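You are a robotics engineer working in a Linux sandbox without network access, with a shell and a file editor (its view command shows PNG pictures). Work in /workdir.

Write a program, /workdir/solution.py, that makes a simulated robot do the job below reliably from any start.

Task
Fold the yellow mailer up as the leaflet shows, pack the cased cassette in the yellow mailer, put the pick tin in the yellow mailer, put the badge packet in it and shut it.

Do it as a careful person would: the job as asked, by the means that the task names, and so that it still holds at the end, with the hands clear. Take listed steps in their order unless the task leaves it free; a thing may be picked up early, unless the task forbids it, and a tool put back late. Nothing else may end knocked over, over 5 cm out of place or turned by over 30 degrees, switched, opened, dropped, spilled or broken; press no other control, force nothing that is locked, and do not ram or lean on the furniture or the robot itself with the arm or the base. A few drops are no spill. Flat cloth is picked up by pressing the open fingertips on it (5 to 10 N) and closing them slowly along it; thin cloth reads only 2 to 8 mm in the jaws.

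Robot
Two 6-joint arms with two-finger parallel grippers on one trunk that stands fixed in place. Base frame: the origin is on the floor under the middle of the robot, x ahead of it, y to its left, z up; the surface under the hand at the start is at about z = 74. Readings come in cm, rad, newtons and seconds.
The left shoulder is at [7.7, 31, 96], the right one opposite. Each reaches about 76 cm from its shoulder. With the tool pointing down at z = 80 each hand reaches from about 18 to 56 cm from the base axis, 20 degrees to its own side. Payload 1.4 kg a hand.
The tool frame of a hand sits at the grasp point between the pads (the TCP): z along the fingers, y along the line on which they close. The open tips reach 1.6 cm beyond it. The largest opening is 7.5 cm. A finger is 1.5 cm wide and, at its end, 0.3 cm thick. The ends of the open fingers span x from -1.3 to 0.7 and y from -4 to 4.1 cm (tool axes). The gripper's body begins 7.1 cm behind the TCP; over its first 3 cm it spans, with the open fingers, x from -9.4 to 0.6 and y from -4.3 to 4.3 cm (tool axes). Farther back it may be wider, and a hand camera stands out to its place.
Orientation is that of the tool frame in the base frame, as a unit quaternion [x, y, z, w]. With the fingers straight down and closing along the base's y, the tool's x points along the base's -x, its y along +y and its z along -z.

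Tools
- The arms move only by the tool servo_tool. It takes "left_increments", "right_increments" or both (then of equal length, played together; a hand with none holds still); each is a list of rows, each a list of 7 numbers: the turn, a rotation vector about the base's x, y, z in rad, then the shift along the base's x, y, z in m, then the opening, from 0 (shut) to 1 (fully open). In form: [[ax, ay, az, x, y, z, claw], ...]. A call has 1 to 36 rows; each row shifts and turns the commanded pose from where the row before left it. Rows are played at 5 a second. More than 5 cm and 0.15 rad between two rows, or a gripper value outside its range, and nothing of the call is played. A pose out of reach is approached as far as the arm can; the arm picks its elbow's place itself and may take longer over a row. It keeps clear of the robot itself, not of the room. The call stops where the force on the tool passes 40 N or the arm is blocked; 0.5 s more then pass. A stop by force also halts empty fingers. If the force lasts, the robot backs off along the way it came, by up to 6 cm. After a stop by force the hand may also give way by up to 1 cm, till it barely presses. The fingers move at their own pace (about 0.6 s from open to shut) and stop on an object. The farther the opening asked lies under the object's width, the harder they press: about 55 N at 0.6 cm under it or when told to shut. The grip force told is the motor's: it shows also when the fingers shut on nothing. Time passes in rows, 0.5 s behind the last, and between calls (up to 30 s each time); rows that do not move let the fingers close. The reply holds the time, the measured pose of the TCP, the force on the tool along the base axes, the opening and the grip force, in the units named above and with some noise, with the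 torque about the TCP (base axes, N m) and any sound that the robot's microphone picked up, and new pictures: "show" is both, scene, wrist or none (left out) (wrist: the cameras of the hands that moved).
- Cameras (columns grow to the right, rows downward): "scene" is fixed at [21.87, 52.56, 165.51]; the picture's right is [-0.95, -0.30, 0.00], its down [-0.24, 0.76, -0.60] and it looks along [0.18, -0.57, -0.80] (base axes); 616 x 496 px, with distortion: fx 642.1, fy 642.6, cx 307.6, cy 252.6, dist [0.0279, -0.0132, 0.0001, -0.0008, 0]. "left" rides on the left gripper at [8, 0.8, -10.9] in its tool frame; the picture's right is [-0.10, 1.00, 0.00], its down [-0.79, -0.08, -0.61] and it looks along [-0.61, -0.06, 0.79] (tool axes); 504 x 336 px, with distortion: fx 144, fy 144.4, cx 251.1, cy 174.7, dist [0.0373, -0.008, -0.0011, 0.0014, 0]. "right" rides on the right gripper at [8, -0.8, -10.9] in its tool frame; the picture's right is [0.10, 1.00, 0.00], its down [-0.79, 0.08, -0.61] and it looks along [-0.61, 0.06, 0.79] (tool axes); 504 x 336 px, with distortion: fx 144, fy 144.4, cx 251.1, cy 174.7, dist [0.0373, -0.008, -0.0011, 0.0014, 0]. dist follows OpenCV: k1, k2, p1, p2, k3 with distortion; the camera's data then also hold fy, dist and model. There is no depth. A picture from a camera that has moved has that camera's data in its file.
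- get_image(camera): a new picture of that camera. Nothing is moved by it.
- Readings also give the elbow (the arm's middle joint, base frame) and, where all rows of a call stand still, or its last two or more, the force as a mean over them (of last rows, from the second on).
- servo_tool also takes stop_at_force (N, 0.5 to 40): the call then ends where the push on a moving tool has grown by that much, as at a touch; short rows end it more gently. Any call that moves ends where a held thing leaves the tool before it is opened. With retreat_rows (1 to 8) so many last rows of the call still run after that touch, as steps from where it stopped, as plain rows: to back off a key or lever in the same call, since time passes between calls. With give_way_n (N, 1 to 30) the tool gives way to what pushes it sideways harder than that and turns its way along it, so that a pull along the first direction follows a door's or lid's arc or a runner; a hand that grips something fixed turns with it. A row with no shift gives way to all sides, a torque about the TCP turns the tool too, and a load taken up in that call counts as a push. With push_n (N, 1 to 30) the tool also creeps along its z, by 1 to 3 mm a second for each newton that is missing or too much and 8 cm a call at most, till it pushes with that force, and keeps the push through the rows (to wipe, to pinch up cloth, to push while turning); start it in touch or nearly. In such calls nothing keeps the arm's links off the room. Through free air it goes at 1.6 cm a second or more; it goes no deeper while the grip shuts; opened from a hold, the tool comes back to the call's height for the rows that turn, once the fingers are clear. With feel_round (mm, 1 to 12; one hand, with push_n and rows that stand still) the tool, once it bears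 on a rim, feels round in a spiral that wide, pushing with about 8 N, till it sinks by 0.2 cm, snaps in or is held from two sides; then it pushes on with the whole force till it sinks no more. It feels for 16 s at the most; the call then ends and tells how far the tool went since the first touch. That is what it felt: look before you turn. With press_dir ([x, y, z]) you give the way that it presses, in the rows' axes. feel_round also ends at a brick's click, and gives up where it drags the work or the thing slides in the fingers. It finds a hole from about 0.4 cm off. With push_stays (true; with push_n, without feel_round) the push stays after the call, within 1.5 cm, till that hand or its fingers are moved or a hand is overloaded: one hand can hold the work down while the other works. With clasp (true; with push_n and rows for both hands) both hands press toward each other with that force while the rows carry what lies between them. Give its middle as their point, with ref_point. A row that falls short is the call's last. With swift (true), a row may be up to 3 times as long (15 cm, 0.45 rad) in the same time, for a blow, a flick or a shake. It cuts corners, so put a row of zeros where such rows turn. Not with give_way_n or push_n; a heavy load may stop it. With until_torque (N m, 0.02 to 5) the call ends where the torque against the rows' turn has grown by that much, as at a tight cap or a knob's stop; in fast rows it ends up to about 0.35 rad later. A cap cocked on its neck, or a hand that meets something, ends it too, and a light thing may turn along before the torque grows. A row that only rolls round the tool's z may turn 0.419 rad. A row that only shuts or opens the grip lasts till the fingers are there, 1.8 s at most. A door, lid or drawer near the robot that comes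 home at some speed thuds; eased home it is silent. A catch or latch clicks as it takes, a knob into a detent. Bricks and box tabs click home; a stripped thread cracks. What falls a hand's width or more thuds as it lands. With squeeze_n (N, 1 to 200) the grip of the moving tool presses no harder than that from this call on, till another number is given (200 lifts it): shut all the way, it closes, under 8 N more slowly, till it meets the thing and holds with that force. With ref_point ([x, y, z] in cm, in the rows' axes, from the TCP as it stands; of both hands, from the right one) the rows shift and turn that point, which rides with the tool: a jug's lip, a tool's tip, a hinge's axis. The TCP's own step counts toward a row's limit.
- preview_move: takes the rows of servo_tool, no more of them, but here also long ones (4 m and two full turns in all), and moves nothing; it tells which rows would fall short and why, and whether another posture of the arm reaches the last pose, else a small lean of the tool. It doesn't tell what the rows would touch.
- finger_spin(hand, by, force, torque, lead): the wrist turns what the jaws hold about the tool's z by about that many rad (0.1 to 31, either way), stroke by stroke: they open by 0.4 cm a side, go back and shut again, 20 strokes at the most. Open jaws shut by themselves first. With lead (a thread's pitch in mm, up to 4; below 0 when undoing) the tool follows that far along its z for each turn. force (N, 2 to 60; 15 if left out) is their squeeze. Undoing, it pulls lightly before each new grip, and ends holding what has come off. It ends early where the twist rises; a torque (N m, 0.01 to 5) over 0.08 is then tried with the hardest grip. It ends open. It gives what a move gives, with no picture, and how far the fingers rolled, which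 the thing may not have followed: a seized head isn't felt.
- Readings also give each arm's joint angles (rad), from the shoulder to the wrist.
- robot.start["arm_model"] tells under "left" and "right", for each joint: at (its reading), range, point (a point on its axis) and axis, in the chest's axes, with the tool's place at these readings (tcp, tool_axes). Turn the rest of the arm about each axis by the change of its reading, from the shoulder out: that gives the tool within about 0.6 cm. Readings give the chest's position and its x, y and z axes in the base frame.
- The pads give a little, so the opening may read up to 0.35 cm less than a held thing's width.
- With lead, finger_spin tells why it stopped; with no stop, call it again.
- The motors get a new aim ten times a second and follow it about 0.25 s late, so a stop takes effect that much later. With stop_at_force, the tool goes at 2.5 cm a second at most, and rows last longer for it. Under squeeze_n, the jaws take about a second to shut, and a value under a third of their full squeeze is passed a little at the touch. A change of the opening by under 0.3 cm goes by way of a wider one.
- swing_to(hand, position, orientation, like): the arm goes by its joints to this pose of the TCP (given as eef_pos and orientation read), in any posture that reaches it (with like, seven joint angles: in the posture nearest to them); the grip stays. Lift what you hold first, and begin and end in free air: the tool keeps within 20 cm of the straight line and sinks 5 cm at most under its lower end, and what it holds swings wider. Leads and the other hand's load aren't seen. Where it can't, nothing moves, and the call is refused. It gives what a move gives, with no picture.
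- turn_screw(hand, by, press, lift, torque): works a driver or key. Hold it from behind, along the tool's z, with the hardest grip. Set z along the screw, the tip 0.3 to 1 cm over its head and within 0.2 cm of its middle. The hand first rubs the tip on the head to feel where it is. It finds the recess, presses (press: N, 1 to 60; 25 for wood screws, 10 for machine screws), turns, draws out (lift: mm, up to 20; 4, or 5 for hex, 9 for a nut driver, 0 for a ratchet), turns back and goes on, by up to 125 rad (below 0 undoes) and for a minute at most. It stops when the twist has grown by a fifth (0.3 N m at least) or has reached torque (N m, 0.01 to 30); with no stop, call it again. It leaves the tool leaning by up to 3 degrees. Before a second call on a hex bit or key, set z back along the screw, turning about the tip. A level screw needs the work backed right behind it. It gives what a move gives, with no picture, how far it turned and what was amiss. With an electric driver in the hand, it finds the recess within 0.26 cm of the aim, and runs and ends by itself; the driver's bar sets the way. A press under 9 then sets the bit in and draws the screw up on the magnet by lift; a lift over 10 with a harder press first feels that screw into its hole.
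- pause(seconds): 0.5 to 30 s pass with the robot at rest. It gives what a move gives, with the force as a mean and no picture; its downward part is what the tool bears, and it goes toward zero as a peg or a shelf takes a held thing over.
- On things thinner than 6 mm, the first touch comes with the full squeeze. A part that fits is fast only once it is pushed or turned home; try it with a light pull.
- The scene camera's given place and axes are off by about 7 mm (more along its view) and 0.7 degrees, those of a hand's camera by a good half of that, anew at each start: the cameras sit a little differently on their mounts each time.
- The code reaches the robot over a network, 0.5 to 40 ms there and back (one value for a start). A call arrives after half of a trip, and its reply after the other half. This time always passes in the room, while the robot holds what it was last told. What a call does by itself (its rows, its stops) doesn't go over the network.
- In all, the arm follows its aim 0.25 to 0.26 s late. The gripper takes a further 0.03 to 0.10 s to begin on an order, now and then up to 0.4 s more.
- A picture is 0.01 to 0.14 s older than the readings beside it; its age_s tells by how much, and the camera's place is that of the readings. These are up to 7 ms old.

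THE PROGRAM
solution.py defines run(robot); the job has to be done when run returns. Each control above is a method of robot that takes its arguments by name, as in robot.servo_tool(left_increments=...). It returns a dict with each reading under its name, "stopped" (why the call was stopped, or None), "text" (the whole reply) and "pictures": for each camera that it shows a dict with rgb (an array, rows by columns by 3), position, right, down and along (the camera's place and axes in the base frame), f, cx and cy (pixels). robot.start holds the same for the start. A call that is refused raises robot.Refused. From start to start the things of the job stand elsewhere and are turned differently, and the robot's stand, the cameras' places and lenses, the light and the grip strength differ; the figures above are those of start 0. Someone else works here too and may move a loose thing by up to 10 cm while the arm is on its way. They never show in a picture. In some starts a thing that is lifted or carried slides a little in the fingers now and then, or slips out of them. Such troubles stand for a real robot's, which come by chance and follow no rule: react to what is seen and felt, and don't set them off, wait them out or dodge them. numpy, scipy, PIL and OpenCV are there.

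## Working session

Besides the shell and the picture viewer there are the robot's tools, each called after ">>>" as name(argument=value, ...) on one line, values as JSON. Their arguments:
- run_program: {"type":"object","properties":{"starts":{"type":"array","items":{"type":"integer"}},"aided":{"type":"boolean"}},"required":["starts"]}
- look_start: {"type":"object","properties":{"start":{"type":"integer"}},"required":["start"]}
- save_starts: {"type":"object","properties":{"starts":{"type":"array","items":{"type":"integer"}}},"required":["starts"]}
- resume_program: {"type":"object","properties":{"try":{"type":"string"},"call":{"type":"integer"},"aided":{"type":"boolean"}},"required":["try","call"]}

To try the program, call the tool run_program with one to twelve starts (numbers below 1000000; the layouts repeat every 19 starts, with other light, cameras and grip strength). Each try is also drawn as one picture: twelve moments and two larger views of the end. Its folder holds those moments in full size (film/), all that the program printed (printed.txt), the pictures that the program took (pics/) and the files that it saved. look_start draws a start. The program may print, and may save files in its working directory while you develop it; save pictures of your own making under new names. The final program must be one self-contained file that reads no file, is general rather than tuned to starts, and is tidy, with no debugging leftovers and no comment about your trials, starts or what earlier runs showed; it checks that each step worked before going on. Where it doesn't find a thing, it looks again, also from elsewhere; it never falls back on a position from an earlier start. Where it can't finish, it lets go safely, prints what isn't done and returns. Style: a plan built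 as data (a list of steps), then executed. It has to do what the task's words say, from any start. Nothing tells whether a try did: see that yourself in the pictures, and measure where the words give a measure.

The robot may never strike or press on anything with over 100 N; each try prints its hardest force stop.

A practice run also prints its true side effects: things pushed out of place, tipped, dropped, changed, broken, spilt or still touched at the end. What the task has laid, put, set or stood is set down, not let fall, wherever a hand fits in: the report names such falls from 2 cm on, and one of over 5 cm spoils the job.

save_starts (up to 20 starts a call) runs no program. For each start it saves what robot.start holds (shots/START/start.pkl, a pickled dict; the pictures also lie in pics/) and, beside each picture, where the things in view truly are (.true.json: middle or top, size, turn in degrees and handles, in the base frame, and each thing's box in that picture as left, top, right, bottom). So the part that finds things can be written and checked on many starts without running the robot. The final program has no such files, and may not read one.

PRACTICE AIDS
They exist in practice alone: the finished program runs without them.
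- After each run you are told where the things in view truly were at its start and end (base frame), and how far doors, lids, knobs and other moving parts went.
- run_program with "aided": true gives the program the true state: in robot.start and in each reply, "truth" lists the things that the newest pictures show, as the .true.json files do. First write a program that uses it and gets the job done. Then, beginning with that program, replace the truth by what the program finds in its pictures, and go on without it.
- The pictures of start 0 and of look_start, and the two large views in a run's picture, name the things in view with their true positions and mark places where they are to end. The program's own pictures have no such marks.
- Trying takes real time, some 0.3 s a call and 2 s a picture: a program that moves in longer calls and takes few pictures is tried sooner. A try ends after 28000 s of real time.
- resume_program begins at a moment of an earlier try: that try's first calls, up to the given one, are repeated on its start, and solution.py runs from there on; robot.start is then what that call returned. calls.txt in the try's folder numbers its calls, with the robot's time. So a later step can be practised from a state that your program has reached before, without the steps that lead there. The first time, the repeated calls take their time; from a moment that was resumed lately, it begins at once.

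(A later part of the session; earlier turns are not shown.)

>>> run_program(starts=[80,76,92,78,85,93,96,105], aided=true)

```text
start 80: the program ran to its end; ended at 871 s after 662 calls; force stops 0; side effects: none; picture: runs/081_start80/film.png
truly, at the start (base frame, cm): yellow mailer middle [30.5, -8.9, 74.1], turned -103.0 degrees; cased cassette middle [52.4, -37.8, 77.4], turned 16.0 degrees; yellow mailer inside top [30.9, -9.0, 74.3], turned -103.0 degrees; pick tin middle [49.7, 8.4, 74.8], turned 4.0 degrees; badge packet middle [28.0, 20.5, 74.8], turned -3.0 degrees; yellow mailer left wall top middle [34.4, 7.7, 74.1], turned to 0.0 degrees (shut 90.0, open 0.0); yellow mailer left inner wall middle [35.3, 11.5, 74.1], turned to 0.0 degrees (shut 90.0, open 0.0); yellow mailer left outer wall middle [33.5, 3.8, 74.1], turned to -0.0 degrees (shut 90.0, open 0.0); yellow mailer left front ear middle [24.0, 4.6, 74.1], turned to -0.0 degrees (shut 90.0, open 0.0); yellow mailer left back ear middle [42.3, 0.3, 74.1], turned to 0.0 degrees (shut 90.0, open 0.0); yellow mailer front wall middle [21.2, -6.7, 74.1], turned to -0.0 degrees (shut 90.0, open 0.0); yellow mailer right outer wall middle [27.5, -21.5, 74.1], turned to -0.0 degrees (shut 90.0, open 0.0); yellow mailer right wall top middle [26.6, -25.4, 74.1], turned to 0.0 degrees (shut 90.0, open 0.0); yellow mailer right back ear middle [37.0, -22.4, 74.1], turned to 0.0 degrees (shut 90.0, open 0.0); yellow mailer right inner wall middle [25.7, -29.2, 74.1], turned to 0.0 degrees (shut 90.0, open 0.0); yellow mailer back wall middle [39.8, -11.1, 74.1], turned to -0.0 degrees (shut 90.0, open 0.0)
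truly, at the end (base frame, cm): cased cassette middle [39.0, -1.9, 76.7], turned 89.0 degrees; pick tin middle [36.7, -7.7, 75.1], turned 12.0 degrees; yellow mailer right wall top middle [38.4, -13.5, 81.5], turned to 88.2 degrees (shut 90.0, open 0.0); yellow mailer left wall top middle [38.4, 4.6, 81.5], turned to 83.7 degrees (shut 90.0, open 0.0); yellow mailer right front ear middle [34.8, -13.5, 77.9], turned to 89.5 degrees (shut 90.0, open 0.0); yellow mailer right lid wing middle [39.1, -12.7, 79.1], turned to 89.1 degrees (shut 90.0, open 0.0); yellow mailer right outer wall middle [38.4, -13.8, 77.8], turned to 89.6 degrees (shut 90.0, open 0.0); yellow mailer right inner wall middle [38.4, -13.1, 77.9], turned to 91.3 degrees (shut 90.0, open 0.0); yellow mailer left front ear middle [34.8, 4.6, 77.9], turned to 89.5 degrees (shut 90.0, open 0.0); yellow mailer left outer wall middle [38.4, 4.9, 77.8], turned to 89.6 degrees (shut 90.0, open 0.0); yellow mailer left lid wing middle [39.1, 3.8, 79.1], turned to 89.1 degrees (shut 90.0, open 0.0); yellow mailer left inner wall middle [38.4, 4.2, 77.9], turned to 95.7 degrees (shut 90.0, open 0.0); yellow mailer lid middle [39.3, -4.5, 81.8], turned to 92.1 degrees (shut 90.0, open 0.0); purple plug middle [28.4, 31.1, 74.6], turned 0.0 degrees; yellow mailer tuck flap middle [33.1, -4.5, 78.9], turned to 85.9 degrees (shut 90.0, open 0.0); yellow mailer front wall middle [32.2, -4.4, 77.8], turned to 85.6 degrees (shut 90.0, open 0.0)
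truly, parts that move: yellow mailer left wall top turns from 90 (shut) to 0 (open) degrees: 0 at the start, -0.2 to 98.4 on the way, 83.7 at the end; yellow mailer left inner wall turns from 90 (shut) to 0 (open) degrees: 0 at the start, 0 to 119.5 on the way, 95.7 at the end; yellow mailer left outer wall turns from 90 (shut) to 0 (open) degrees: -0 at the start, -0 to 90.4 on the way, 89.6 at the end; yellow mailer left front ear turns from 90 (shut) to 0 (open) degrees: -0 at the start, -19.1 to 165.6 on the way, 89.5 at the end; yellow mailer left back ear turns from 90 (shut) to 0 (open) degrees: 0 at the start, 0 to 172 on the way, 89.5 at the end; yellow mailer front wall turns from 90 (shut) to 0 (open) degrees: -0 at the start, -0 to 143.4 on the way, 85.6 at the end; yellow mailer right outer wall turns from 90 (shut) to 0 (open) degrees: -0 at the start, -0.3 to 90.4 on the way, 89.6 at the end; yellow mailer right wall top turns from 90 (shut) to 0 (open) degrees: 0 at the start, -0.2 to 98.4 on the way, 88.2 at the end
Not yet done: bend the back wall further.
Trouble (fold the lid's wings in): the arms fell short with the left hand.
Not yet done: fold the lid's wings in.
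Trouble (fold the lid's wings in): the left fingers read 0.0 cm.
Not yet done: fold the lid's wings in.
Not yet done: shut the lid.
ALL DONE t 870.8

start 76: the program ran to its end; ended at 756 s after 594 calls; force stops 1, the hardest at 40 N; side effects: none; picture: runs/081_start76/film.png
truly, at the start (base frame, cm): yellow mailer middle [33.8, -5.7, 74.1], turned -123.0 degrees; cased cassette middle [44.9, -38.7, 77.4], turned -26.0 degrees; yellow mailer inside top [34.1, -5.9, 74.3], turned -123.0 degrees; pick tin middle [66.3, 20.4, 74.8], turned -179.0 degrees; badge packet middle [56.6, 25.4, 74.8], turned 176.0 degrees; modular synthesiser middle [43.3, 56.5, 77.1], turned -90.0 degrees; yellow mailer right outer wall middle [26.8, -16.7, 74.1], turned to -0.0 degrees (shut 90.0, open 0.0); yellow mailer right back ear middle [35.4, -20.6, 74.1], turned to 0.0 degrees (shut 90.0, open 0.0); yellow mailer back wall middle [41.8, -10.9, 74.1], turned to -0.0 degrees (shut 90.0, open 0.0); yellow plug middle [27.4, 41.8, 74.6], turned 0.0 degrees; yellow mailer right wall top middle [24.6, -20.0, 74.1], turned to 0.0 degrees (shut 90.0, open 0.0); yellow mailer right front ear middle [19.6, -10.5, 74.1], turned to -0.0 degrees (shut 90.0, open 0.0); yellow mailer front wall middle [25.8, -0.6, 74.1], turned to -0.0 degrees (shut 90.0, open 0.0); red plug middle [24.4, 42.1, 74.6], turned 0.0 degrees; blue plug middle [30.4, 37.7, 74.6], turned 0.0 degrees; yellow mailer right inner wall middle [22.5, -23.3, 74.1], turned to 0.0 degrees (shut 90.0, open 0.0)
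truly, at the end (base frame, cm): yellow mailer middle [54.4, 0.4, 74.1], turned -6.0 degrees; cased cassette middle [52.6, 1.2, 76.7], turned 175.0 degrees; pick tin middle [60.2, -2.5, 75.1], turned -96.0 degrees; yellow mailer left lid wing middle [44.2, 6.7, 87.1], turned to 22.7 degrees (shut 90.0, open 0.0); yellow mailer left back ear middle [45.8, 4.9, 77.9], turned to 89.5 degrees (shut 90.0, open 0.0); yellow mailer left wall top middle [45.4, 1.3, 81.5], turned to 85.5 degrees (shut 90.0, open 0.0); yellow mailer lid middle [55.0, 6.6, 87.1], turned to 9.7 degrees (shut 90.0, open 0.0); purple plug middle [33.4, 36.1, 74.6], turned 0.0 degrees; yellow mailer left outer wall middle [45.0, 1.4, 77.8], turned to 89.6 degrees (shut 90.0, open 0.0); yellow mailer tuck flap middle [54.7, 3.7, 94.9], turned to 47.6 degrees (shut 90.0, open 0.0); blue plug middle [30.4, 37.7, 74.6], turned 0.0 degrees; yellow mailer left front ear middle [45.0, -2.2, 77.9], turned to 89.5 degrees (shut 90.0, open 0.0); yellow mailer back wall middle [55.0, 6.6, 77.8], turned to 84.0 degrees (shut 90.0, open 0.0); yellow plug middle [27.4, 41.8, 74.6], turned 0.0 degrees; yellow mailer front wall middle [53.7, -5.7, 77.8], turned to 85.7 degrees (shut 90.0, open 0.0); red plug middle [24.4, 42.1, 74.6], turned 0.0 degrees
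truly, parts that move: yellow mailer right outer wall turns from 90 (shut) to 0 (open) degrees: -0 at the start, -0.1 to 90.4 on the way, 89.6 at the end; yellow mailer right back ear turns from 90 (shut) to 0 (open) degrees: 0 at the start, 0 to 172 on the way, 89.5 at the end; yellow mailer back wall turns from 90 (shut) to 0 (open) degrees: -0 at the start, -0.1 to 92.3 on the way, 84 at the end; yellow mailer right wall top turns from 90 (shut) to 0 (open) degrees: 0 at the start, 0 to 98.7 on the way, 88.8 at the end; yellow mailer right front ear turns from 90 (shut) to 0 (open) degrees: -0 at the start, -18.7 to 164.2 on the way, 89.5 at the end; yellow mailer front wall turns from 90 (shut) to 0 (open) degrees: -0 at the start, -0 to 143.3 on the way, 85.7 at the end; yellow mailer right inner wall turns from 90 (shut) to 0 (open) degrees: 0 at the start, -0.1 to 120.8 on the way, 90.6 at the end; yellow mailer left outer wall turns from 90 (shut) to 0 (open) degrees: -0 at the start, -0.1 to 90.4 on the way, 89.6 at the end
Not yet done: bring far things within reach.
Not yet done: stand the front wall up.
Trouble (stand the front wall up): the arms stopped in row 3 (right hand): the force on the tool passed its limit at 40 N (the readings are from after the stop); the commanded pose is now the measured one.
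Not yet done: fold the lid's wings in.
Trouble (fold the lid's wings in): the work is out of the right hand's reach.
Trouble while letting go: the mailer does not look as expected.
Not yet done: fold the lid's wings in.
Trouble (fold the lid's wings in): the mailer does not look as expected.
Trouble while letting go: the mailer does not look as expected.
Not yet done: fold the lid's wings in.
Trouble (fold the lid's wings in): the mailer does not look as expected.
Trouble while letting go: the mailer does not look as expected.
Not yet done: fold the lid's wings in.
FAILED at 22 fold the lid's wings in t 755.5

start 92: the program ran to its end; ended at 759 s after 617 calls; force stops 1, the hardest at 40 N; side effects: none; picture: runs/081_start92/film.png
truly, at the start (base frame, cm): yellow mailer middle [46.2, -18.3, 74.1], turned -103.0 degrees; cased cassette middle [41.1, -48.4, 77.4], turned 2.0 degrees; yellow mailer inside top [46.6, -18.4, 74.3], turned -103.0 degrees; pick tin middle [46.8, 17.3, 74.8], turned 143.0 degrees; badge packet middle [38.8, 5.0, 74.8], turned 20.0 degrees; yellow plug middle [37.4, 36.8, 74.6], turned 0.0 degrees; red plug middle [34.4, 37.1, 74.6], turned 0.0 degrees; blue plug middle [40.4, 32.7, 74.6], turned 0.0 degrees; purple plug middle [43.4, 31.1, 74.6], turned 0.0 degrees; modular synthesiser middle [53.3, 51.5, 77.1], turned -90.0 degrees; yellow mailer right front ear middle [34.5, -27.6, 74.1], turned to -0.0 degrees (shut 90.0, open 0.0); yellow mailer front wall middle [37.0, -16.2, 74.1], turned to -0.0 degrees (shut 90.0, open 0.0); yellow mailer right outer wall middle [43.3, -31.0, 74.1], turned to -0.0 degrees (shut 90.0, open 0.0); yellow mailer right wall top middle [42.5, -34.9, 74.1], turned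 to 0.0 degrees (shut 90.0, open 0.0); yellow mailer right inner wall middle [41.6, -38.7, 74.1], turned to 0.0 degrees (shut 90.0, open 0.0); yellow mailer left front ear middle [39.7, -4.9, 74.1], turned to -0.0 degrees (shut 90.0, open 0.0)
truly, at the end (base frame, cm): yellow mailer middle [52.2, 1.6, 74.1], turned -19.0 degrees; cased cassette middle [50.3, 4.8, 76.4], turned 161.0 degrees; pick tin middle [53.8, -1.0, 75.1], turned -99.0 degrees; badge packet middle [46.7, 1.1, 75.1], turned 71.0 degrees; yellow mailer left lid wing middle [44.0, 9.0, 87.0], turned to 45.8 degrees (shut 90.0, open 0.0); yellow mailer left wall top middle [43.7, 4.6, 81.5], turned to 84.7 degrees (shut 90.0, open 0.0); yellow mailer left back ear middle [44.9, 8.0, 77.9], turned to 89.5 degrees (shut 90.0, open 0.0); yellow mailer left outer wall middle [43.3, 4.7, 77.8], turned to 89.6 degrees (shut 90.0, open 0.0); yellow mailer lid middle [54.2, 7.5, 87.1], turned to 10.5 degrees (shut 90.0, open 0.0); yellow mailer tuck flap middle [53.3, 4.8, 95.1], turned to 42.0 degrees (shut 90.0, open 0.0); yellow mailer left front ear middle [42.5, 1.2, 77.9], turned to 89.5 degrees (shut 90.0, open 0.0); blue plug middle [40.4, 32.7, 74.6], turned 0.0 degrees; purple plug middle [43.4, 31.1, 74.6], turned 0.0 degrees; yellow plug middle [37.4, 36.8, 74.6], turned 0.0 degrees; red plug middle [34.4, 37.1, 74.6], turned 0.0 degrees; yellow mailer back wall middle [54.2, 7.6, 77.8], turned to 83.9 degrees (shut 90.0, open 0.0)
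truly, parts that move: yellow mailer right front ear turns from 90 (shut) to 0 (open) degrees: -0 at the start, -20.8 to 164.6 on the way, 89.5 at the end; yellow mailer front wall turns from 90 (shut) to 0 (open) degrees: -0 at the start, -0 to 144.1 on the way, 85.5 at the end; yellow mailer right outer wall turns from 90 (shut) to 0 (open) degrees: -0 at the start, -0.3 to 90.4 on the way, 89.6 at the end; yellow mailer right wall top turns from 90 (shut) to 0 (open) degrees: 0 at the start, -0.3 to 90.3 on the way, 87.7 at the end; yellow mailer right inner wall turns from 90 (shut) to 0 (open) degrees: 0 at the start, -0.1 to 120.1 on the way, 91.8 at the end; yellow mailer left front ear turns from 90 (shut) to 0 (open) degrees: -0 at the start, -20.8 to 165.2 on the way, 89.5 at the end; yellow mailer left wall top turns from 90 (shut) to 0 (open) degrees: 0 at the start, 0 to 99.1 on the way, 84.7 at the end; yellow mailer left outer wall turns from 90 (shut) to 0 (open) degrees: -0 at the start, -0.1 to 90.4 on the way, 89.6 at the end
Trouble (make room for folding): the left fingers read 0.0 cm.
Not yet done: make room for folding.
Not yet done: square the blank up.
Trouble (stand the front wall up): the arms stopped in row 9 (right hand): the force on the tool passed its limit at 40 N (the readings are from after the stop); the commanded pose is now the measured one.
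Not yet done: stand the front wall up.
Not yet done: fold the lid's wings in.
Trouble (fold the lid's wings in): the arms fell short with the left hand.
Not yet done: fold the lid's wings in.
Trouble (fold the lid's wings in): the left hand cannot reach [41.  1. 88.].
Not yet done: fold the lid's wings in.
Trouble (fold the lid's wings in): the left hand cannot reach [41.  1. 88.].
Not yet done: fold the lid's wings in.
FAILED at 22 fold the lid's wings in t 758.6

start 78: the program ran to its end; ended at 848 s after 664 calls; force stops 1, the hardest at 40 N; side effects: none; picture: runs/081_start78/film.png
truly, at the start (base frame, cm): yellow mailer middle [39.2, -10.0, 74.1], turned -94.0 degrees; cased cassette middle [56.4, -41.2, 77.4], turned 9.0 degrees; yellow mailer inside top [39.6, -10.0, 74.3], turned -94.0 degrees; pick tin middle [47.0, 20.6, 74.8], turned 130.0 degrees; badge packet middle [68.9, 9.6, 74.8], turned -46.0 degrees; yellow mailer right outer wall middle [38.2, -23.0, 74.1], turned to -0.0 degrees (shut 90.0, open 0.0); yellow mailer right front ear middle [28.9, -20.9, 74.1], turned to -0.0 degrees (shut 90.0, open 0.0); yellow mailer right wall top middle [37.9, -27.0, 74.1], turned to 0.0 degrees (shut 90.0, open 0.0); red plug middle [34.4, 37.1, 74.6], turned 0.0 degrees; yellow mailer right inner wall middle [37.6, -30.9, 74.1], turned to 0.0 degrees (shut 90.0, open 0.0); yellow mailer front wall middle [29.7, -9.3, 74.1], turned to -0.0 degrees (shut 90.0, open 0.0); yellow plug middle [37.4, 36.8, 74.6], turned 0.0 degrees; yellow mailer right back ear middle [47.7, -22.3, 74.1], turned to 0.0 degrees (shut 90.0, open 0.0); blue plug middle [40.4, 32.7, 74.6], turned 0.0 degrees; yellow mailer back wall middle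 [48.7, -10.7, 74.1], turned to -0.0 degrees (shut 90.0, open 0.0); purple plug middle [43.4, 31.1, 74.6], turned 0.0 degrees
truly, at the end (base frame, cm): yellow mailer middle [53.3, -0.8, 74.1], turned -14.0 degrees; cased cassette middle [50.7, 0.3, 76.7], turned 169.0 degrees; pick tin middle [54.8, -3.3, 75.1], turned -99.0 degrees; yellow mailer left lid wing middle [44.5, 6.9, 87.3], turned to 38.9 degrees (shut 90.0, open 0.0); yellow mailer left wall top middle [44.5, 1.3, 81.5], turned to 85.9 degrees (shut 90.0, open 0.0); yellow mailer left back ear middle [45.4, 4.9, 77.9], turned to 89.5 degrees (shut 90.0, open 0.0); blue plug middle [40.4, 32.7, 74.6], turned 0.0 degrees; purple plug middle [43.4, 31.1, 74.6], turned 0.0 degrees; yellow mailer left outer wall middle [44.2, 1.4, 77.8], turned to 89.6 degrees (shut 90.0, open 0.0); yellow mailer lid middle [55.0, 6.1, 87.1], turned to 1.5 degrees (shut 90.0, open 0.0); yellow mailer tuck flap middle [54.6, 4.8, 95.6], turned to 37.1 degrees (shut 90.0, open 0.0); red plug middle [34.4, 37.1, 74.6], turned 0.0 degrees; yellow plug middle [37.4, 36.8, 74.6], turned 0.0 degrees; yellow mailer left front ear middle [43.7, -2.1, 77.8], turned to 89.5 degrees (shut 90.0, open 0.0); yellow mailer front wall middle [51.8, -6.8, 77.8], turned to 85.8 degrees (shut 90.0, open 0.0); yellow mailer back wall middle [54.8, 5.3, 77.8], turned to 84.1 degrees (shut 90.0, open 0.0)
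truly, parts that move: yellow mailer right outer wall turns from 90 (shut) to 0 (open) degrees: -0 at the start, -0.1 to 90.4 on the way, 89.6 at the end; yellow mailer right front ear turns from 90 (shut) to 0 (open) degrees: -0 at the start, -21.4 to 163.2 on the way, 89.5 at the end; yellow mailer right wall top turns from 90 (shut) to 0 (open) degrees: 0 at the start, 0 to 99 on the way, 85.2 at the end; yellow mailer right inner wall turns from 90 (shut) to 0 (open) degrees: 0 at the start, -0.1 to 119.7 on the way, 94.2 at the end; yellow mailer front wall turns from 90 (shut) to 0 (open) degrees: -0 at the start, -0 to 144.4 on the way, 85.8 at the end; yellow mailer right back ear turns from 90 (shut) to 0 (open) degrees: 0 at the start, 0 to 172 on the way, 89.5 at the end; yellow mailer back wall turns from 90 (shut) to 0 (open) degrees: -0 at the start, -0.1 to 92.3 on the way, 84.1 at the end; yellow mailer left outer wall turns from 90 (shut) to 0 (open) degrees: -0 at the start, -0.6 to 90.4 on the way, 89.6 at the end
Not yet done: bring far things within reach.
Not yet done: bring far things within reach.
Not yet done: bring far things within reach.
Trouble (stand the front wall up): the arms stopped in row 1 (right hand): the force on the tool passed its limit at 40 N (the readings are from after the stop); the commanded pose is now the measured one.
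Trouble (fold the right front ear in): the right hand cannot reach [ 39. -18.  93.].
Not yet done: fold the right front ear in.
Trouble (fold the left front ear in): the left hand cannot reach [39.  4. 88.].
Trouble (pack the pick tin): the pick tin does not go down into the box.
Not yet done: pack the pick tin.
Trouble (fold the lid's wings in): the work is out of the right hand's reach.
Trouble while letting go: the mailer does not look as expected.
Not yet done: fold the lid's wings in.
Trouble (fold the lid's wings in): the mailer does not look as expected.
Trouble while letting go: the mailer does not look as expected.
Not yet done: fold the lid's wings in.
Trouble (fold the lid's wings in): the mailer does not look as expected.
Trouble while letting go: the mailer does not look as expected.
Not yet done: fold the lid's wings in.
Trouble (fold the lid's wings in): the mailer does not look as expected.
Trouble while letting go: the mailer does not look as expected.
Not yet done: fold the lid's wings in.
FAILED at 22 fold the lid's wings in t 847.4

start 85: the program ran to its end; ended at 766 s after 613 calls; force stops 0; side effects: none; picture: runs/081_start85/film.png
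truly, at the start (base frame, cm): yellow mailer middle [39.5, -17.7, 74.1], turned -100.0 degrees; cased cassette middle [36.0, -46.9, 77.4], turned 4.0 degrees; yellow mailer inside top [39.9, -17.8, 74.3], turned -100.0 degrees; pick tin middle [51.8, 9.9, 74.8], turned 173.0 degrees; badge packet middle [41.9, 17.4, 74.8], turned 154.0 degrees; yellow mailer left front ear middle [32.1, -4.6, 74.1], turned to -0.0 degrees (shut 90.0, open 0.0); yellow mailer right front ear middle [28.2, -27.6, 74.1], turned to -0.0 degrees (shut 90.0, open 0.0); yellow mailer left wall top middle [42.3, -0.9, 74.1], turned to 0.0 degrees (shut 90.0, open 0.0); yellow mailer left inner wall middle [43.0, 2.9, 74.1], turned to 0.0 degrees (shut 90.0, open 0.0); yellow mailer right outer wall middle [37.3, -30.5, 74.1], turned to -0.0 degrees (shut 90.0, open 0.0); yellow mailer left outer wall middle [41.6, -4.9, 74.1], turned to -0.0 degrees (shut 90.0, open 0.0); yellow mailer right wall top middle [36.6, -34.4, 74.1], turned to 0.0 degrees (shut 90.0, open 0.0); yellow mailer right inner wall middle [36.0, -38.3, 74.1], turned to 0.0 degrees (shut 90.0, open 0.0); yellow mailer front wall middle [30.1, -16.1, 74.1], turned to -0.0 degrees (shut 90.0, open 0.0); yellow mailer right back ear middle [46.8, -30.7, 74.1], turned to 0.0 degrees (shut 90.0, open 0.0); yellow mailer back wall middle [48.9, -19.3, 74.1], turned to -0.0 degrees (shut 90.0, open 0.0)
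truly, at the end (base frame, cm): yellow mailer middle [43.9, -4.4, 74.1], turned -74.0 degrees; cased cassette middle [47.1, -0.6, 77.7], turned 112.0 degrees; yellow mailer inside top [44.3, -4.3, 74.3], turned -74.0 degrees; pick tin middle [44.5, -7.1, 75.1], turned -141.0 degrees; badge packet middle [41.1, -1.2, 75.1], turned -157.0 degrees; yellow mailer left lid wing middle [44.7, 5.7, 86.7], turned to 62.3 degrees (shut 90.0, open 0.0); yellow mailer left wall top middle [41.5, 4.3, 81.4], turned to 90.6 degrees (shut 90.0, open 0.0); yellow mailer right wall top middle [46.4, -13.1, 81.5], turned to 82.7 degrees (shut 90.0, open 0.0); yellow mailer right front ear middle [43.0, -14.0, 77.9], turned to 89.5 degrees (shut 90.0, open 0.0); yellow mailer right lid wing middle [49.9, -12.7, 86.7], turned to 58.8 degrees (shut 90.0, open 0.0); yellow mailer left front ear middle [38.1, 3.3, 77.9], turned to 89.5 degrees (shut 90.0, open 0.0); yellow mailer left outer wall middle [41.4, 4.6, 77.8], turned to 89.6 degrees (shut 90.0, open 0.0); yellow mailer right outer wall middle [46.5, -13.4, 77.8], turned to 89.6 degrees (shut 90.0, open 0.0); yellow mailer right inner wall middle [46.3, -12.7, 77.9], turned to 96.7 degrees (shut 90.0, open 0.0); yellow mailer left inner wall middle [41.6, 3.9, 77.8], turned to 88.8 degrees (shut 90.0, open 0.0); purple plug middle [38.4, 31.1, 74.6], turned 0.0 degrees
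truly, parts that move: yellow mailer left front ear turns from 90 (shut) to 0 (open) degrees: -0 at the start, -21.5 to 163 on the way, 89.5 at the end; yellow mailer right front ear turns from 90 (shut) to 0 (open) degrees: -0 at the start, -21.5 to 163.8 on the way, 89.5 at the end; yellow mailer left wall top turns from 90 (shut) to 0 (open) degrees: 0 at the start, -0.5 to 99.2 on the way, 90.6 at the end; yellow mailer left inner wall turns from 90 (shut) to 0 (open) degrees: 0 at the start, 0 to 119 on the way, 88.8 at the end; yellow mailer right outer wall turns from 90 (shut) to 0 (open) degrees: -0 at the start, -0 to 90.4 on the way, 89.6 at the end; yellow mailer left outer wall turns from 90 (shut) to 0 (open) degrees: -0 at the start, -0.6 to 90.4 on the way, 89.6 at the end; yellow mailer right wall top turns from 90 (shut) to 0 (open) degrees: 0 at the start, -0.2 to 91.2 on the way, 82.7 at the end; yellow mailer right inner wall turns from 90 (shut) to 0 (open) degrees: 0 at the start, -0.2 to 119.2 on the way, 96.7 at the end
Not yet done: fold the lid's wings in.
Trouble (fold the lid's wings in): the left fingers read 0.0 cm.
Not yet done: fold the lid's wings in.
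Not yet done: fold the lid's wings in.
Not yet done: fold the lid's wings in.
FAILED at 22 fold the lid's wings in t 766.3

start 93: the program ran to its end; ended at 791 s after 611 calls; force stops 0; side effects: none; picture: runs/081_start93/film.png
truly, at the start (base frame, cm): yellow mailer middle [27.9, -7.2, 74.1], turned -107.0 degrees; cased cassette middle [32.8, -40.0, 77.4], turned 11.0 degrees; yellow mailer inside top [28.2, -7.3, 74.3], turned -107.0 degrees; pick tin middle [20.7, 12.5, 74.8], turned 18.0 degrees; badge packet middle [33.2, 25.3, 74.8], turned -42.0 degrees; yellow mailer right back ear middle [33.5, -21.0, 74.1], turned to 0.0 degrees (shut 90.0, open 0.0); yellow mailer left outer wall middle [31.6, 5.3, 74.1], turned to -0.0 degrees (shut 90.0, open 0.0); yellow mailer left front ear middle [22.2, 6.7, 74.1], turned to -0.0 degrees (shut 90.0, open 0.0); yellow mailer left wall top middle [32.8, 9.1, 74.1], turned to 0.0 degrees (shut 90.0, open 0.0); yellow mailer back wall middle [37.0, -9.9, 74.1], turned to -0.0 degrees (shut 90.0, open 0.0); yellow mailer right lid wing middle [42.8, -23.1, 74.1], turned to 0.0 degrees (shut 90.0, open 0.0); yellow mailer left inner wall middle [33.9, 12.8, 74.1], turned to 0.0 degrees (shut 90.0, open 0.0); yellow mailer right outer wall middle [24.1, -19.6, 74.1], turned to -0.0 degrees (shut 90.0, open 0.0); yellow mailer lid middle [46.0, -12.7, 74.1], turned to -0.0 degrees (shut 90.0, open 0.0); yellow mailer front wall middle [18.7, -4.4, 74.1], turned to -0.0 degrees (shut 90.0, open 0.0); yellow mailer right wall top middle [23.0, -23.4, 74.1], turned to 0.0 degrees (shut 90.0, open 0.0)
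truly, at the end (base frame, cm): yellow mailer middle [44.5, -4.7, 74.1], turned -92.0 degrees; cased cassette middle [48.5, -2.2, 77.7], turned 95.0 degrees; yellow mailer inside top [44.9, -4.7, 74.3], turned -92.0 degrees; pick tin middle [43.8, -6.0, 75.1], turned -4.0 degrees; badge packet middle [42.7, 0.0, 75.1], turned 3.0 degrees; yellow mailer right lid wing middle [47.4, -14.3, 86.6], turned to 61.5 degrees (shut 90.0, open 0.0); yellow mailer right wall top middle [44.1, -13.7, 81.5], turned to 89.6 degrees (shut 90.0, open 0.0); yellow mailer right front ear middle [40.6, -13.6, 77.9], turned to 89.5 degrees (shut 90.0, open 0.0); yellow mailer left lid wing middle [48.1, 4.7, 86.6], turned to 61.7 degrees (shut 90.0, open 0.0); yellow mailer right outer wall middle [44.1, -14.0, 77.8], turned to 89.6 degrees (shut 90.0, open 0.0); yellow mailer left wall top middle [44.9, 4.3, 81.5], turned to 84.3 degrees (shut 90.0, open 0.0); yellow mailer right inner wall middle [44.2, -13.3, 77.9], turned to 89.8 degrees (shut 90.0, open 0.0); yellow mailer left front ear middle [41.3, 4.5, 77.9], turned to 89.5 degrees (shut 90.0, open 0.0); yellow mailer right back ear middle [47.8, -13.8, 77.9], turned to 89.5 degrees (shut 90.0, open 0.0); yellow mailer left outer wall middle [44.9, 4.7, 77.8], turned to 89.6 degrees (shut 90.0, open 0.0); yellow mailer tuck flap middle [46.0, -4.8, 94.0], turned to 56.7 degrees (shut 90.0, open 0.0)
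truly, parts that move: yellow mailer right back ear turns from 90 (shut) to 0 (open) degrees: 0 at the start, 0 to 172 on the way, 89.5 at the end; yellow mailer left outer wall turns from 90 (shut) to 0 (open) degrees: -0 at the start, -0 to 90.4 on the way, 89.6 at the end; yellow mailer left front ear turns from 90 (shut) to 0 (open) degrees: -0 at the start, -17.1 to 166 on the way, 89.5 at the end; yellow mailer left wall top turns from 90 (shut) to 0 (open) degrees: 0 at the start, -0.3 to 97.9 on the way, 84.3 at the end; yellow mailer back wall turns from 90 (shut) to 0 (open) degrees: -0 at the start, -0 to 92.3 on the way, 84.1 at the end; yellow mailer right lid wing turns from 90 (shut) to 0 (open) degrees: 0 at the start, 0 to 106.5 on the way, 61.5 at the end; yellow mailer left inner wall turns from 90 (shut) to 0 (open) degrees: 0 at the start, 0 to 120.1 on the way, 95.1 at the end; yellow mailer right outer wall turns from 90 (shut) to 0 (open) degrees: -0 at the start, -0.9 to 90.4 on the way, 89.6 at the end
Trouble (make room for folding): the left hand cannot reach [55. 20. 81.].
Trouble while letting go: the left hand cannot reach [55. 20. 82.].
Not yet done: make room for folding.
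Not yet done: fold the lid's wings in.
Trouble (fold the lid's wings in): the left fingers read 0.0 cm.
Not yet done: fold the lid's wings in.
Not yet done: fold the lid's wings in.
Not yet done: fold the lid's wings in.
FAILED at 22 fold the lid's wings in t 790.7

start 96: the program ran to its end; ended at 342 s after 286 calls; force stops 1, the hardest at 40 N; side effects: none; picture: runs/081_start96/film.png
truly, at the start (base frame, cm): yellow mailer middle [42.7, 8.6, 74.1], turned -105.0 degrees; cased cassette middle [43.9, -31.1, 77.4], turned 5.0 degrees; yellow mailer inside top [43.1, 8.5, 74.3], turned -105.0 degrees; pick tin middle [57.3, 37.4, 74.8], turned 33.0 degrees; badge packet middle [36.1, 37.6, 74.8], turned -1.0 degrees; yellow mailer left front ear middle [36.6, 22.3, 74.1], turned to -0.0 degrees (shut 90.0, open 0.0); yellow mailer right wall top middle [38.5, -7.8, 74.1], turned to 0.0 degrees (shut 90.0, open 0.0); yellow mailer right inner wall middle [37.5, -11.6, 74.1], turned to 0.0 degrees (shut 90.0, open 0.0); yellow mailer right front ear middle [30.7, -0.3, 74.1], turned to -0.0 degrees (shut 90.0, open 0.0); yellow mailer right outer wall middle [39.5, -3.9, 74.1], turned to -0.0 degrees (shut 90.0, open 0.0); yellow mailer left inner wall middle [48.0, 28.9, 74.1], turned to 0.0 degrees (shut 90.0, open 0.0); yellow mailer left wall top middle [47.0, 25.1, 74.1], turned to 0.0 degrees (shut 90.0, open 0.0); yellow mailer left outer wall middle [46.0, 21.2, 74.1], turned to -0.0 degrees (shut 90.0, open 0.0); purple plug middle [43.4, 46.1, 74.6], turned 0.0 degrees; blue plug middle [40.4, 47.7, 74.6], turned 0.0 degrees; yellow mailer right back ear middle [48.9, -5.0, 74.1], turned to 0.0 degrees (shut 90.0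, open 0.0)
truly, at the end (base frame, cm): yellow mailer middle [41.1, 2.1, 74.1], turned -90.0 degrees; cased cassette middle [51.4, -28.4, 77.4], turned -40.0 degrees; yellow mailer inside top [41.5, 2.1, 74.3], turned -90.0 degrees; pick tin middle [57.3, 37.4, 74.8], turned 33.0 degrees; badge packet middle [36.1, 37.6, 74.8], turned -1.0 degrees; yellow mailer right front ear middle [31.9, -9.6, 75.3], turned to 0.0 degrees (shut 90.0, open 0.0); yellow mailer right inner wall middle [41.2, -18.8, 74.2], turned to -0.1 degrees (shut 90.0, open 0.0); yellow mailer left front ear middle [31.8, 13.7, 75.4], turned to 1.0 degrees (shut 90.0, open 0.0); yellow mailer left inner wall middle [40.9, 23.0, 74.2], turned to -0.0 degrees (shut 90.0, open 0.0); yellow mailer right wall top middle [41.2, -14.9, 74.2], turned to 0.2 degrees (shut 90.0, open 0.0); yellow mailer left wall top middle [41.0, 19.1, 74.2], turned to 0.0 degrees (shut 90.0, open 0.0); yellow mailer right outer wall middle [41.1, -10.9, 74.2], turned to 0.0 degrees (shut 90.0, open 0.0); yellow mailer left outer wall middle [41.0, 15.1, 74.1], turned to -0.0 degrees (shut 90.0, open 0.0); yellow mailer right back ear middle [47.8, -6.9, 78.5], turned to 90.0 degrees (shut 90.0, open 0.0); yellow mailer left back ear middle [47.7, 11.5, 78.5], turned to 80.6 degrees (shut 90.0, open 0.0); yellow mailer right lid wing middle [56.6, -8.8, 83.0], turned to 0.1 degrees (shut 90.0, open 0.0)
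truly, parts that move: yellow mailer left front ear turns from 90 (shut) to 0 (open) degrees: -0 at the start, -0 to 4.3 on the way, 1 at the end; yellow mailer right wall top turns from 90 (shut) to 0 (open) degrees: 0 at the start, 0 to 0.3 on the way, 0.2 at the end; yellow mailer right inner wall turns from 90 (shut) to 0 (open) degrees: 0 at the start, -0.1 to 0 on the way, -0.1 at the end; yellow mailer right front ear turns from 90 (shut) to 0 (open) degrees: -0 at the start, -0 to -0 on the way, 0 at the end; yellow mailer right outer wall turns from 90 (shut) to 0 (open) degrees: -0 at the start, -0.1 to 0.4 on the way, 0 at the end; yellow mailer left inner wall turns from 90 (shut) to 0 (open) degrees: 0 at the start, 0 to 0.7 on the way, -0 at the end; yellow mailer left wall top turns from 90 (shut) to 0 (open) degrees: 0 at the start, -0.2 to 0.9 on the way, 0 at the end; yellow mailer left outer wall turns from 90 (shut) to 0 (open) degrees: -0 at the start, -0 to 3.7 on the way, -0 at the end
Not yet done: bend the back wall further.
Trouble (bend the back wall further): the arms stopped in row 1 (left hand): the force on the tool passed its limit at 40 N (the readings are from after the stop); the commanded pose is now the measured one.
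Not yet done: bend the back wall further.
Not yet done: raise the back wall halfway.
Trouble (stand the front wall up): the left hand cannot reach [28. 12. 82.].
Not yet done: stand the front wall up.
Trouble (stand the front wall up): the left hand cannot reach [28. 12. 82.].
Not yet done: stand the front wall up.
Trouble (stand the front wall up): the left hand cannot reach [28. 12. 82.].
Not yet done: stand the front wall up.
Trouble (stand the front wall up): the left hand cannot reach [28. 12. 82.].
Not yet done: stand the front wall up.
FAILED at 12 stand the front wall up t 341.6

start 105: the program ran to its end; ended at 618 s after 449 calls; force stops 2, the hardest at 40 N; side effects: none; picture: runs/081_start105/film.png
truly, at the start (base frame, cm): yellow mailer middle [27.3, 4.9, 74.1], turned -65.0 degrees; cased cassette middle [43.7, -29.6, 77.4], turned -3.0 degrees; yellow mailer inside top [27.6, 5.1, 74.3], turned -65.0 degrees; pick tin middle [49.7, 34.9, 74.8], turned -50.0 degrees; badge packet middle [34.1, 32.8, 74.8], turned -130.0 degrees; yellow mailer right outer wall middle [32.7, -6.9, 74.1], turned to -0.0 degrees (shut 90.0, open 0.0); yellow mailer right wall top middle [34.4, -10.5, 74.1], turned to 0.0 degrees (shut 90.0, open 0.0); yellow mailer right inner wall middle [36.1, -14.0, 74.1], turned to 0.0 degrees (shut 90.0, open 0.0); yellow mailer right front ear middle [23.6, -9.6, 74.1], turned to -0.0 degrees (shut 90.0, open 0.0); yellow mailer right back ear middle [40.7, -1.7, 74.1], turned to 0.0 degrees (shut 90.0, open 0.0); yellow mailer front wall middle [18.6, 0.9, 74.1], turned to -0.0 degrees (shut 90.0, open 0.0); yellow mailer back wall middle [36.0, 9.0, 74.1], turned to -0.0 degrees (shut 90.0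, open 0.0); yellow mailer right lid wing middle [49.1, 3.0, 74.1], turned to 0.0 degrees (shut 90.0, open 0.0); yellow mailer left back ear middle [30.9, 19.5, 74.1], turned to 0.0 degrees (shut 90.0, open 0.0); yellow mailer left inner wall middle [18.5, 23.9, 74.1], turned to 0.0 degrees (shut 90.0, open 0.0); yellow mailer left wall top middle [20.2, 20.4, 74.1], turned to 0.0 degrees (shut 90.0, open 0.0)
truly, at the end (base frame, cm): yellow mailer middle [37.6, 3.1, 74.1], turned -99.0 degrees; cased cassette middle [46.7, -28.4, 77.4], turned 1.0 degrees; yellow mailer inside top [38.0, 3.1, 74.3], turned -99.0 degrees; pick tin middle [49.7, 34.2, 74.8], turned -21.0 degrees; badge packet middle [33.6, 35.9, 74.8], turned 180.0 degrees; yellow mailer left inner wall middle [39.3, 14.1, 82.5], turned to 70.1 degrees (shut 90.0, open 0.0); yellow mailer left wall top middle [39.8, 16.9, 80.2], turned to 24.3 degrees (shut 90.0, open 0.0); yellow mailer right inner wall middle [34.3, -17.5, 74.2], turned to 0.2 degrees (shut 90.0, open 0.0); yellow mailer right wall top middle [34.9, -13.6, 74.2], turned to 0.3 degrees (shut 90.0, open 0.0); yellow mailer right front ear middle [32.3, -5.1, 78.1], turned to 90.8 degrees (shut 90.0, open 0.0); yellow mailer right back ear middle [42.5, -7.1, 78.5], turned to 82.9 degrees (shut 90.0, open 0.0); yellow mailer left front ear middle [35.1, 12.5, 78.1], turned to 94.1 degrees (shut 90.0, open 0.0); yellow mailer left outer wall middle [39.4, 14.6, 77.0], turned to 51.3 degrees (shut 90.0, open 0.0); yellow mailer right outer wall middle [35.5, -9.7, 74.2], turned to 0.0 degrees (shut 90.0, open 0.0); yellow mailer right lid wing middle [50.8, -10.0, 83.4], turned to 0.0 degrees (shut 90.0, open 0.0); yellow mailer left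 back ear middle [45.4, 11.3, 78.5], turned to 83.3 degrees (shut 90.0, open 0.0)
truly, parts that move: yellow mailer right outer wall turns from 90 (shut) to 0 (open) degrees: -0 at the start, -0.1 to 8.5 on the way, 0 at the end; yellow mailer right wall top turns from 90 (shut) to 0 (open) degrees: 0 at the start, 0 to 0.4 on the way, 0.3 at the end; yellow mailer right inner wall turns from 90 (shut) to 0 (open) degrees: 0 at the start, -0.1 to 0.3 on the way, 0.2 at the end; yellow mailer right front ear turns from 90 (shut) to 0 (open) degrees: -0 at the start, -6.8 to 164.9 on the way, 90.8 at the end; yellow mailer right back ear turns from 90 (shut) to 0 (open) degrees: 0 at the start, 0 to 172 on the way, 82.9 at the end; yellow mailer front wall turns from 90 (shut) to 0 (open) degrees: -0 at the start, -0 to 138.8 on the way, 79.7 at the end; yellow mailer back wall turns from 90 (shut) to 0 (open) degrees: -0 at the start, -0 to 92.3 on the way, 45.7 at the end; yellow mailer right lid wing turns from 90 (shut) to 0 (open) degrees: 0 at the start, 0 to 0.1 on the way, 0 at the end
Trouble (stand the front wall up): the arms stopped in row 8 (right hand): the force on the tool passed its limit at 40 N (the readings are from after the stop); the commanded pose is now the measured one.
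Not yet done: stand the front wall up.
Trouble (stand the front wall up): the arms stopped in row 3 (right hand): the force on the tool passed its limit at 40 N (the readings are from after the stop); the commanded pose is now the measured one.
Trouble (roll the left wall in): the tabs of the left wall do not click home.
Not yet done: roll the left wall in.
Trouble (roll the left wall in): the left fingers read 0.0 cm.
Not yet done: roll the left wall in.
Trouble (roll the left wall in): the left fingers read 0.0 cm.
Not yet done: roll the left wall in.
Trouble (roll the left wall in): the left fingers read 0.0 cm.
Not yet done: roll the left wall in.
FAILED at 15 roll the left wall in t 617.6
```

```bash
cd /workdir; cat w.sh lg.sh; ./w.sh 081 93 22 22 70 230
```

```text
#!/bin/bash
# w.sh RUN START FROM TO N: log without item noise
./lg.sh $1 $2 $3 $4 | sed -E 's/ (cassette|tin|packet)\[[^]]*\]//g; s/ STOP stopped in row/ STOP/; s/\(the readings are.*//' | cut -c1-${6:-250} | head -${5:-60}
#!/bin/bash
# lg.sh RUN START FROM [TO]: the log of steps FROM..TO
awk -v a=$3 -v b=${4:-$3} '/^== /{on=($2>=a && $2<=b)} on' /workdir/runs/$1*_start$2/log.txt | sed -E 's/ w0\.0[0-9]//g; s/lag/d/g; s/\. / /g; s/\.\]/]/g; s/ +/ /g; s/\[ /[/g; s/ \]/]/g; s/-0([] ])/0\1/g; s/^([0-9]+) t[0-9]+ [a-z_]+:/\1 /; s/>[a-z_]+:/>/'
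== 22 fold the lid's wings in call 457 t 610
 LOOK43 pics..162 ok 0.86/1021 0.4s M[40.9 -1.2 73.8 -90.3] err[-0.4 0.4 -0.3] 
461 1971 R[16.9 7.1 18.2] d[-0.1 0 0.1] F[1 -2 0] w5.01 L[-16 6.7 16.2] d[-0.2 0 -0.2] F[0 -3 0] w5.08
 LOOK44 pics..165 ok 0.88/810 0.5s M[40.7 -1.2 73.9 -90.4] err[-0.6 0.4 -0.4] 
465 1973 R[13.4 7.6 15.2] d[-0.2 0.1 -0.3] F[1 0 0] w5.01 L[-12.8 7.3 12.9] d[0.2 0.1 -0.3] F[-1 3 1] w5.08
466 1974 R[13.4 7 15.2] d[-0.2 0 -0.2] F[0 -1 -1] w0.19 L[-12.7 6.8 13.1] d[0.1 0 -0.4] F[0 0 0] w0.17 | rlw=8 llw=8
467 1977 R[8.9 1.5 14.2] d[-1.1 -1.3 -0.4] F[4 7 3] w0.19 L[-6.9 0.6 12.2] d[-0.8 0.6 -0.7] F[-5 -6 4] w0.27 | rlw=105 lid=16 llw=81 M[41.6 -4 74.2 -83 0]
 LOOK45 pics..168 ok 0.75/723 1.3s M[41.1 -3.3 74 -83.6] err[-0.5 0.7 -0.6] lid=16(16) rlw=105(105) llw=81(81)
 preview every row is in reach
472 1984 R[7.9 -0.2 14.1] d[-1 -1.2 -0.5] F[1 8 -2] w0.19 | rlw=95
 preview every row is in reach
474 1984 L[-7.5 0.3 12.4] d[-1.1 1.4 -0.9] F[-8 -9 5] w0.52 g59 | rlw=101 llw=85 tuck=42 M[41.3 -5.3 74.1 -80 0]
 LOOK46 pics..171 ok 0.68/723 1.9s M[40.7 -4.5 73.9 -79.5] err[-0.6 0.8 0.5] lid=13(14) rlw=102(101) llw=87(85)
 preview every row is in reach
479 1984 R[8 -0.2 14.4] d[-1.5 -1.4 -0.8] F[3 10 -3] w0.22 | rlw=94
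 preview every row is in reach
481 1984 L[-7.9 1.1 12.5] d[-1.3 1.5 -1.1] F[-7 -9 4] w0.69 g59 | lid=13 llw=89 M[41.1 -5.9 74.1 -79 0]
 LOOK47 pics..174 ok 0.68/736 1.3s M[40.6 -5.1 73.9 -78.4] err[-0.5 0.8 0.6] lid=11(13) rlw=97(96) llw=91(89)
485 1988 R[7.8 -1.5 13.1] d[-1.7 -1.5 -1.7] F[5 8 3] w0.22 L[-8.2 0.5 11.3] d[-1.3 1.4 -1] F[-3 -8 4] w0.73 g59 | lid=25
486 1991>1950 R[14.2 -6.7 13.7] d[-0.3 0.1 0] F[-2 1 -4] w2.53 | lid=22 llw=74 tuck=36 M[48.7 -5.6 76.5 -48 14]
487 1951>1050 R[17.3 -10.6 17.1] d[-0.3 0.1 0.1] F[0 -1 1] w4.00 | rlw=76
488 1992 R[2.4 1.7 23.4] d[0.1 -0.1 -0.1] F[3 -11 -5]
489 1993 R[2.8 0 19] d[-0.3 0 0.4] F[0 2 2]
490 1994>1950 L[-16.1 -1.2 13.1] d[0 -0.3 -0.2] F[6 1 -1] w2.49 | rlw=57 lid=7 llw=52 M[48.6 -5.4 74.1 -46 0]
491 1951>1050 L[-24.4 -2 17] d[0.3 -0.1 -0.2] F[-1 -1 0] w3.99
492 1995 R[2.6 -6.3 10.9] d[-0.1 -0.1 -0.3] F[0 0 1]
493 1996 R[2.8 -6.6 19.1] d[-0.3 0.2 0.4] F[0 0 -2]
494 1997>1050 R[17.5 -10.4 16.7] d[-0.5 -0.1 0.5] F[-1 0 -1] w4.06 L[-24.4 -2 17] d[0.2 -0.1 -0.2] F[-1 -1 0] w3.99
 LOOK48 pics..177 ok 0.80/802 4.3s M[48.1 -5 73.9 -45.6] err[-0.5 0.4 0.4] lid=4(7) tuck=39(36) rlw=56(57) llw=53(52)
# Not yet done: fold the lid's wings in.
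 LOOK49 pics..180 ok 0.79/808 0.4s M[48.1 -5 73.9 -45.6] err[-0.5 0.4 0.4] 
 LOOK50 pics..183 ok 0.79/808 0.4s M[48.1 -5 73.9 -45.6] err[-0.5 0.4 0.4] 
504 1866>1735 L[-8.2 1.9 5.6] d[-0.7 0.6 -2.1] F[2 -2 5] w3.20 | lid=20 llw=90 M[52.7 -6.9 74.1 -49 0]
505 1866>1736 L[-9.1 2.1 4.5] d[0.1 0.4 -1] F[-4 0 2] | lid=10 llw=71
# Trouble (fold the lid's wings in): the left fingers read 0.0 cm.
506 2129>2117 R[4.4 -24 16.2] d[-0.3 0.2 0.1] F[0 0 1] w5.04
507 2129>2117 L[-9.6 2.2 4.4] d[0.6 -0.1 0.1] F[1 0 -1] w3.01 M[53.8 -7.7 74.1 -50 0]
508 2129>2120 L[-9.3 -0.3 7.1] d[0.2 -0.4 0.3] F[1 0 -2] w3.01 | llw=52
509 2121>1050 R[3.8 -23.8 16.4] d[-0.2 0.2 0.4] F[0 0 -1] w4.00 L[-26.4 6.2 16.9] d[-0.1 -0.5 0] F[1 0 0] w4.02
510 267>2227 R[3.5 -23.7 16.5] d[0 0.1 0.3] F[1 0 -1] w4.00
511 267>2227 L[-26.6 5.8 16.7] d[0.1 0 0.1] F[2 1 1] w4.02
 LOOK51 pics..186 ok 0.77/782 3.1s M[53.3 -7.3 73.9 -49] err[-0.5 0.5 0] lid=8(9) tuck=38(37) rlw=56(57) llw=53(52)
# Not yet done: fold the lid's wings in.
 LOOK52 pics..189 ok 0.76/787 0.4s M[53.3 -7.3 73.8 -49] err[-0.5 0.5 0] 
 LOOK53 pics..192 ok 0.76/786 0.4s M[53.3 -7.3 73.9 -49] err[-0.5 0.5 0] 
521 1866>1735 L[-8.5 2.5 4.5] d[-0.4 0 -0.9] F[7 -2 0] w3.28 | lid=6 tuck=45 M[54.6 -8.9 74.1 -58 0]
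522 1866>1736 L[-8.3 2.3 4.6] d[-0.6 0.2 -1.1] F[0 0 2] w0.90 g58 | lid=2 llw=76 M[55 -8 74.6 -51 3]
523 1876>1870 L[-16.2 3.1 4.4] d[-1.4 -0.1 -1] F[2 0 2] w0.89 g59 M[44.5 -2.7 74.5 -91 2]
524 1877>1831 L[-8.5 3.1 4] d[-0.5 -0.5 -0.4] F[1 0 0] w3.16 | lid=7 llw=54 M[44.6 -2.7 74.1 -91 0]
525 1877>1832 L[-9.5 0.9 10.6] d[-0.3 -0.4 0.1] F[1 0 -1] w3.16
526 1833>1050 L[-19.1 -7.3 16.9] d[0.1 -0.1 0.1] F[1 1 0] w4.00
 LOOK54 pics..195 ok 0.82/946 0.5s M[44.1 -2 73.7 -90.3] err[-0.4 0.5 -0.3] 
530 1971 R[13.1 -0.6 18.4] d[-0.1 -0.1 -0.1] F[1 -1 0] w5.01 L[-13 0.4 16.2] d[-0.3 -0.2 -0.2] F[-1 -1 1] w4.97
 LOOK55 pics..198 ok 0.79/886 0.4s M[44.1 -1.9 73.9 -90.3] err[-0.4 0.6 -0.3] 
534 1973 R[11.1 2.2 14.9] d[-0.1 0.2 0] F[2 -2 0] w5.01 L[-11.1 2.9 12.7] d[0.1 0.2 0] F[-2 -2 1] w4.97
535 1974 R[11 2.2 14.9] d[0 0.1 0] F[0 -2 0] w0.21 L[-11 2.9 12.8] d[0.1 0.2 -0.1] F[0 -2 0] w0.19
536 1977 R[9.4 1.3 14.1] d[-1.6 -1.2 -0.3] F[4 9 0] w0.21 L[-6.4 0.2 12] d[-1.3 0.9 -0.5] F[-4 -6 4] w0.34 | rlw=106 lid=16 llw=80 M[44.6 -5.6 74.2 -84 1]
 LOOK56 pics..201 ok 0.69/744 1.3s M[44.1 -4.8 74.1 -83.8] err[-0.5 0.8 0.2] lid=15(16) rlw=107(106) llw=81(80)
 preview every row is in reach
541 1984 R[8 0.1 13.6] d[-1.5 -1.1 -0.3] F[3 8 0] w0.21 | rlw=95
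 preview every row is in reach
543 1984 L[-7.7 0.6 12.2] d[-1.5 1.3 -0.7] F[-4 -7 3] w0.57 g60 | rlw=99 llw=85 tuck=40 M[44.2 -6.5 74.1 -82 0]
 LOOK57 pics..204 ok 0.68/716 1.3s M[43.7 -5.7 74 -81.3] err[-0.5 0.8 0.7] lid=12(14) rlw=100(99) llw=87(85)
 preview every row is in reach
548 1984 R[7.9 0.2 14] d[-1.8 -1.3 -0.5] F[4 8 0] w0.21 | rlw=95
 preview every row is in reach
550 1984 L[-8.1 0.6 12.3] d[-1.6 1.8 -0.9] F[-7 -10 5] w0.69 g59 | rlw=98 lid=12 M[43.9 -7 74.1 -79 0]
 LOOK58 pics..207 ok 0.68/767 1.3s M[43.4 -6.2 73.9 -78.5] err[-0.5 0.8 0.5] lid=10(12) rlw=99(98) llw=89(88)
554 1988 R[7.9 -1.1 12.5] d[-2 -1.3 -1.2] F[6 8 0] w0.21 L[-8.3 0.5 10.9] d[-1.6 1.9 -0.5] F[-5 -10 5] w0.75 g60 | rlw=94 llw=90
555 1991>1950 R[13.6 -6.4 13.4] d[0.2 0.3 0.3] F[-1 1 -6] w2.51 | lid=24 llw=78 tuck=37 M[50.9 -6.6 76.6 -52 14]
```

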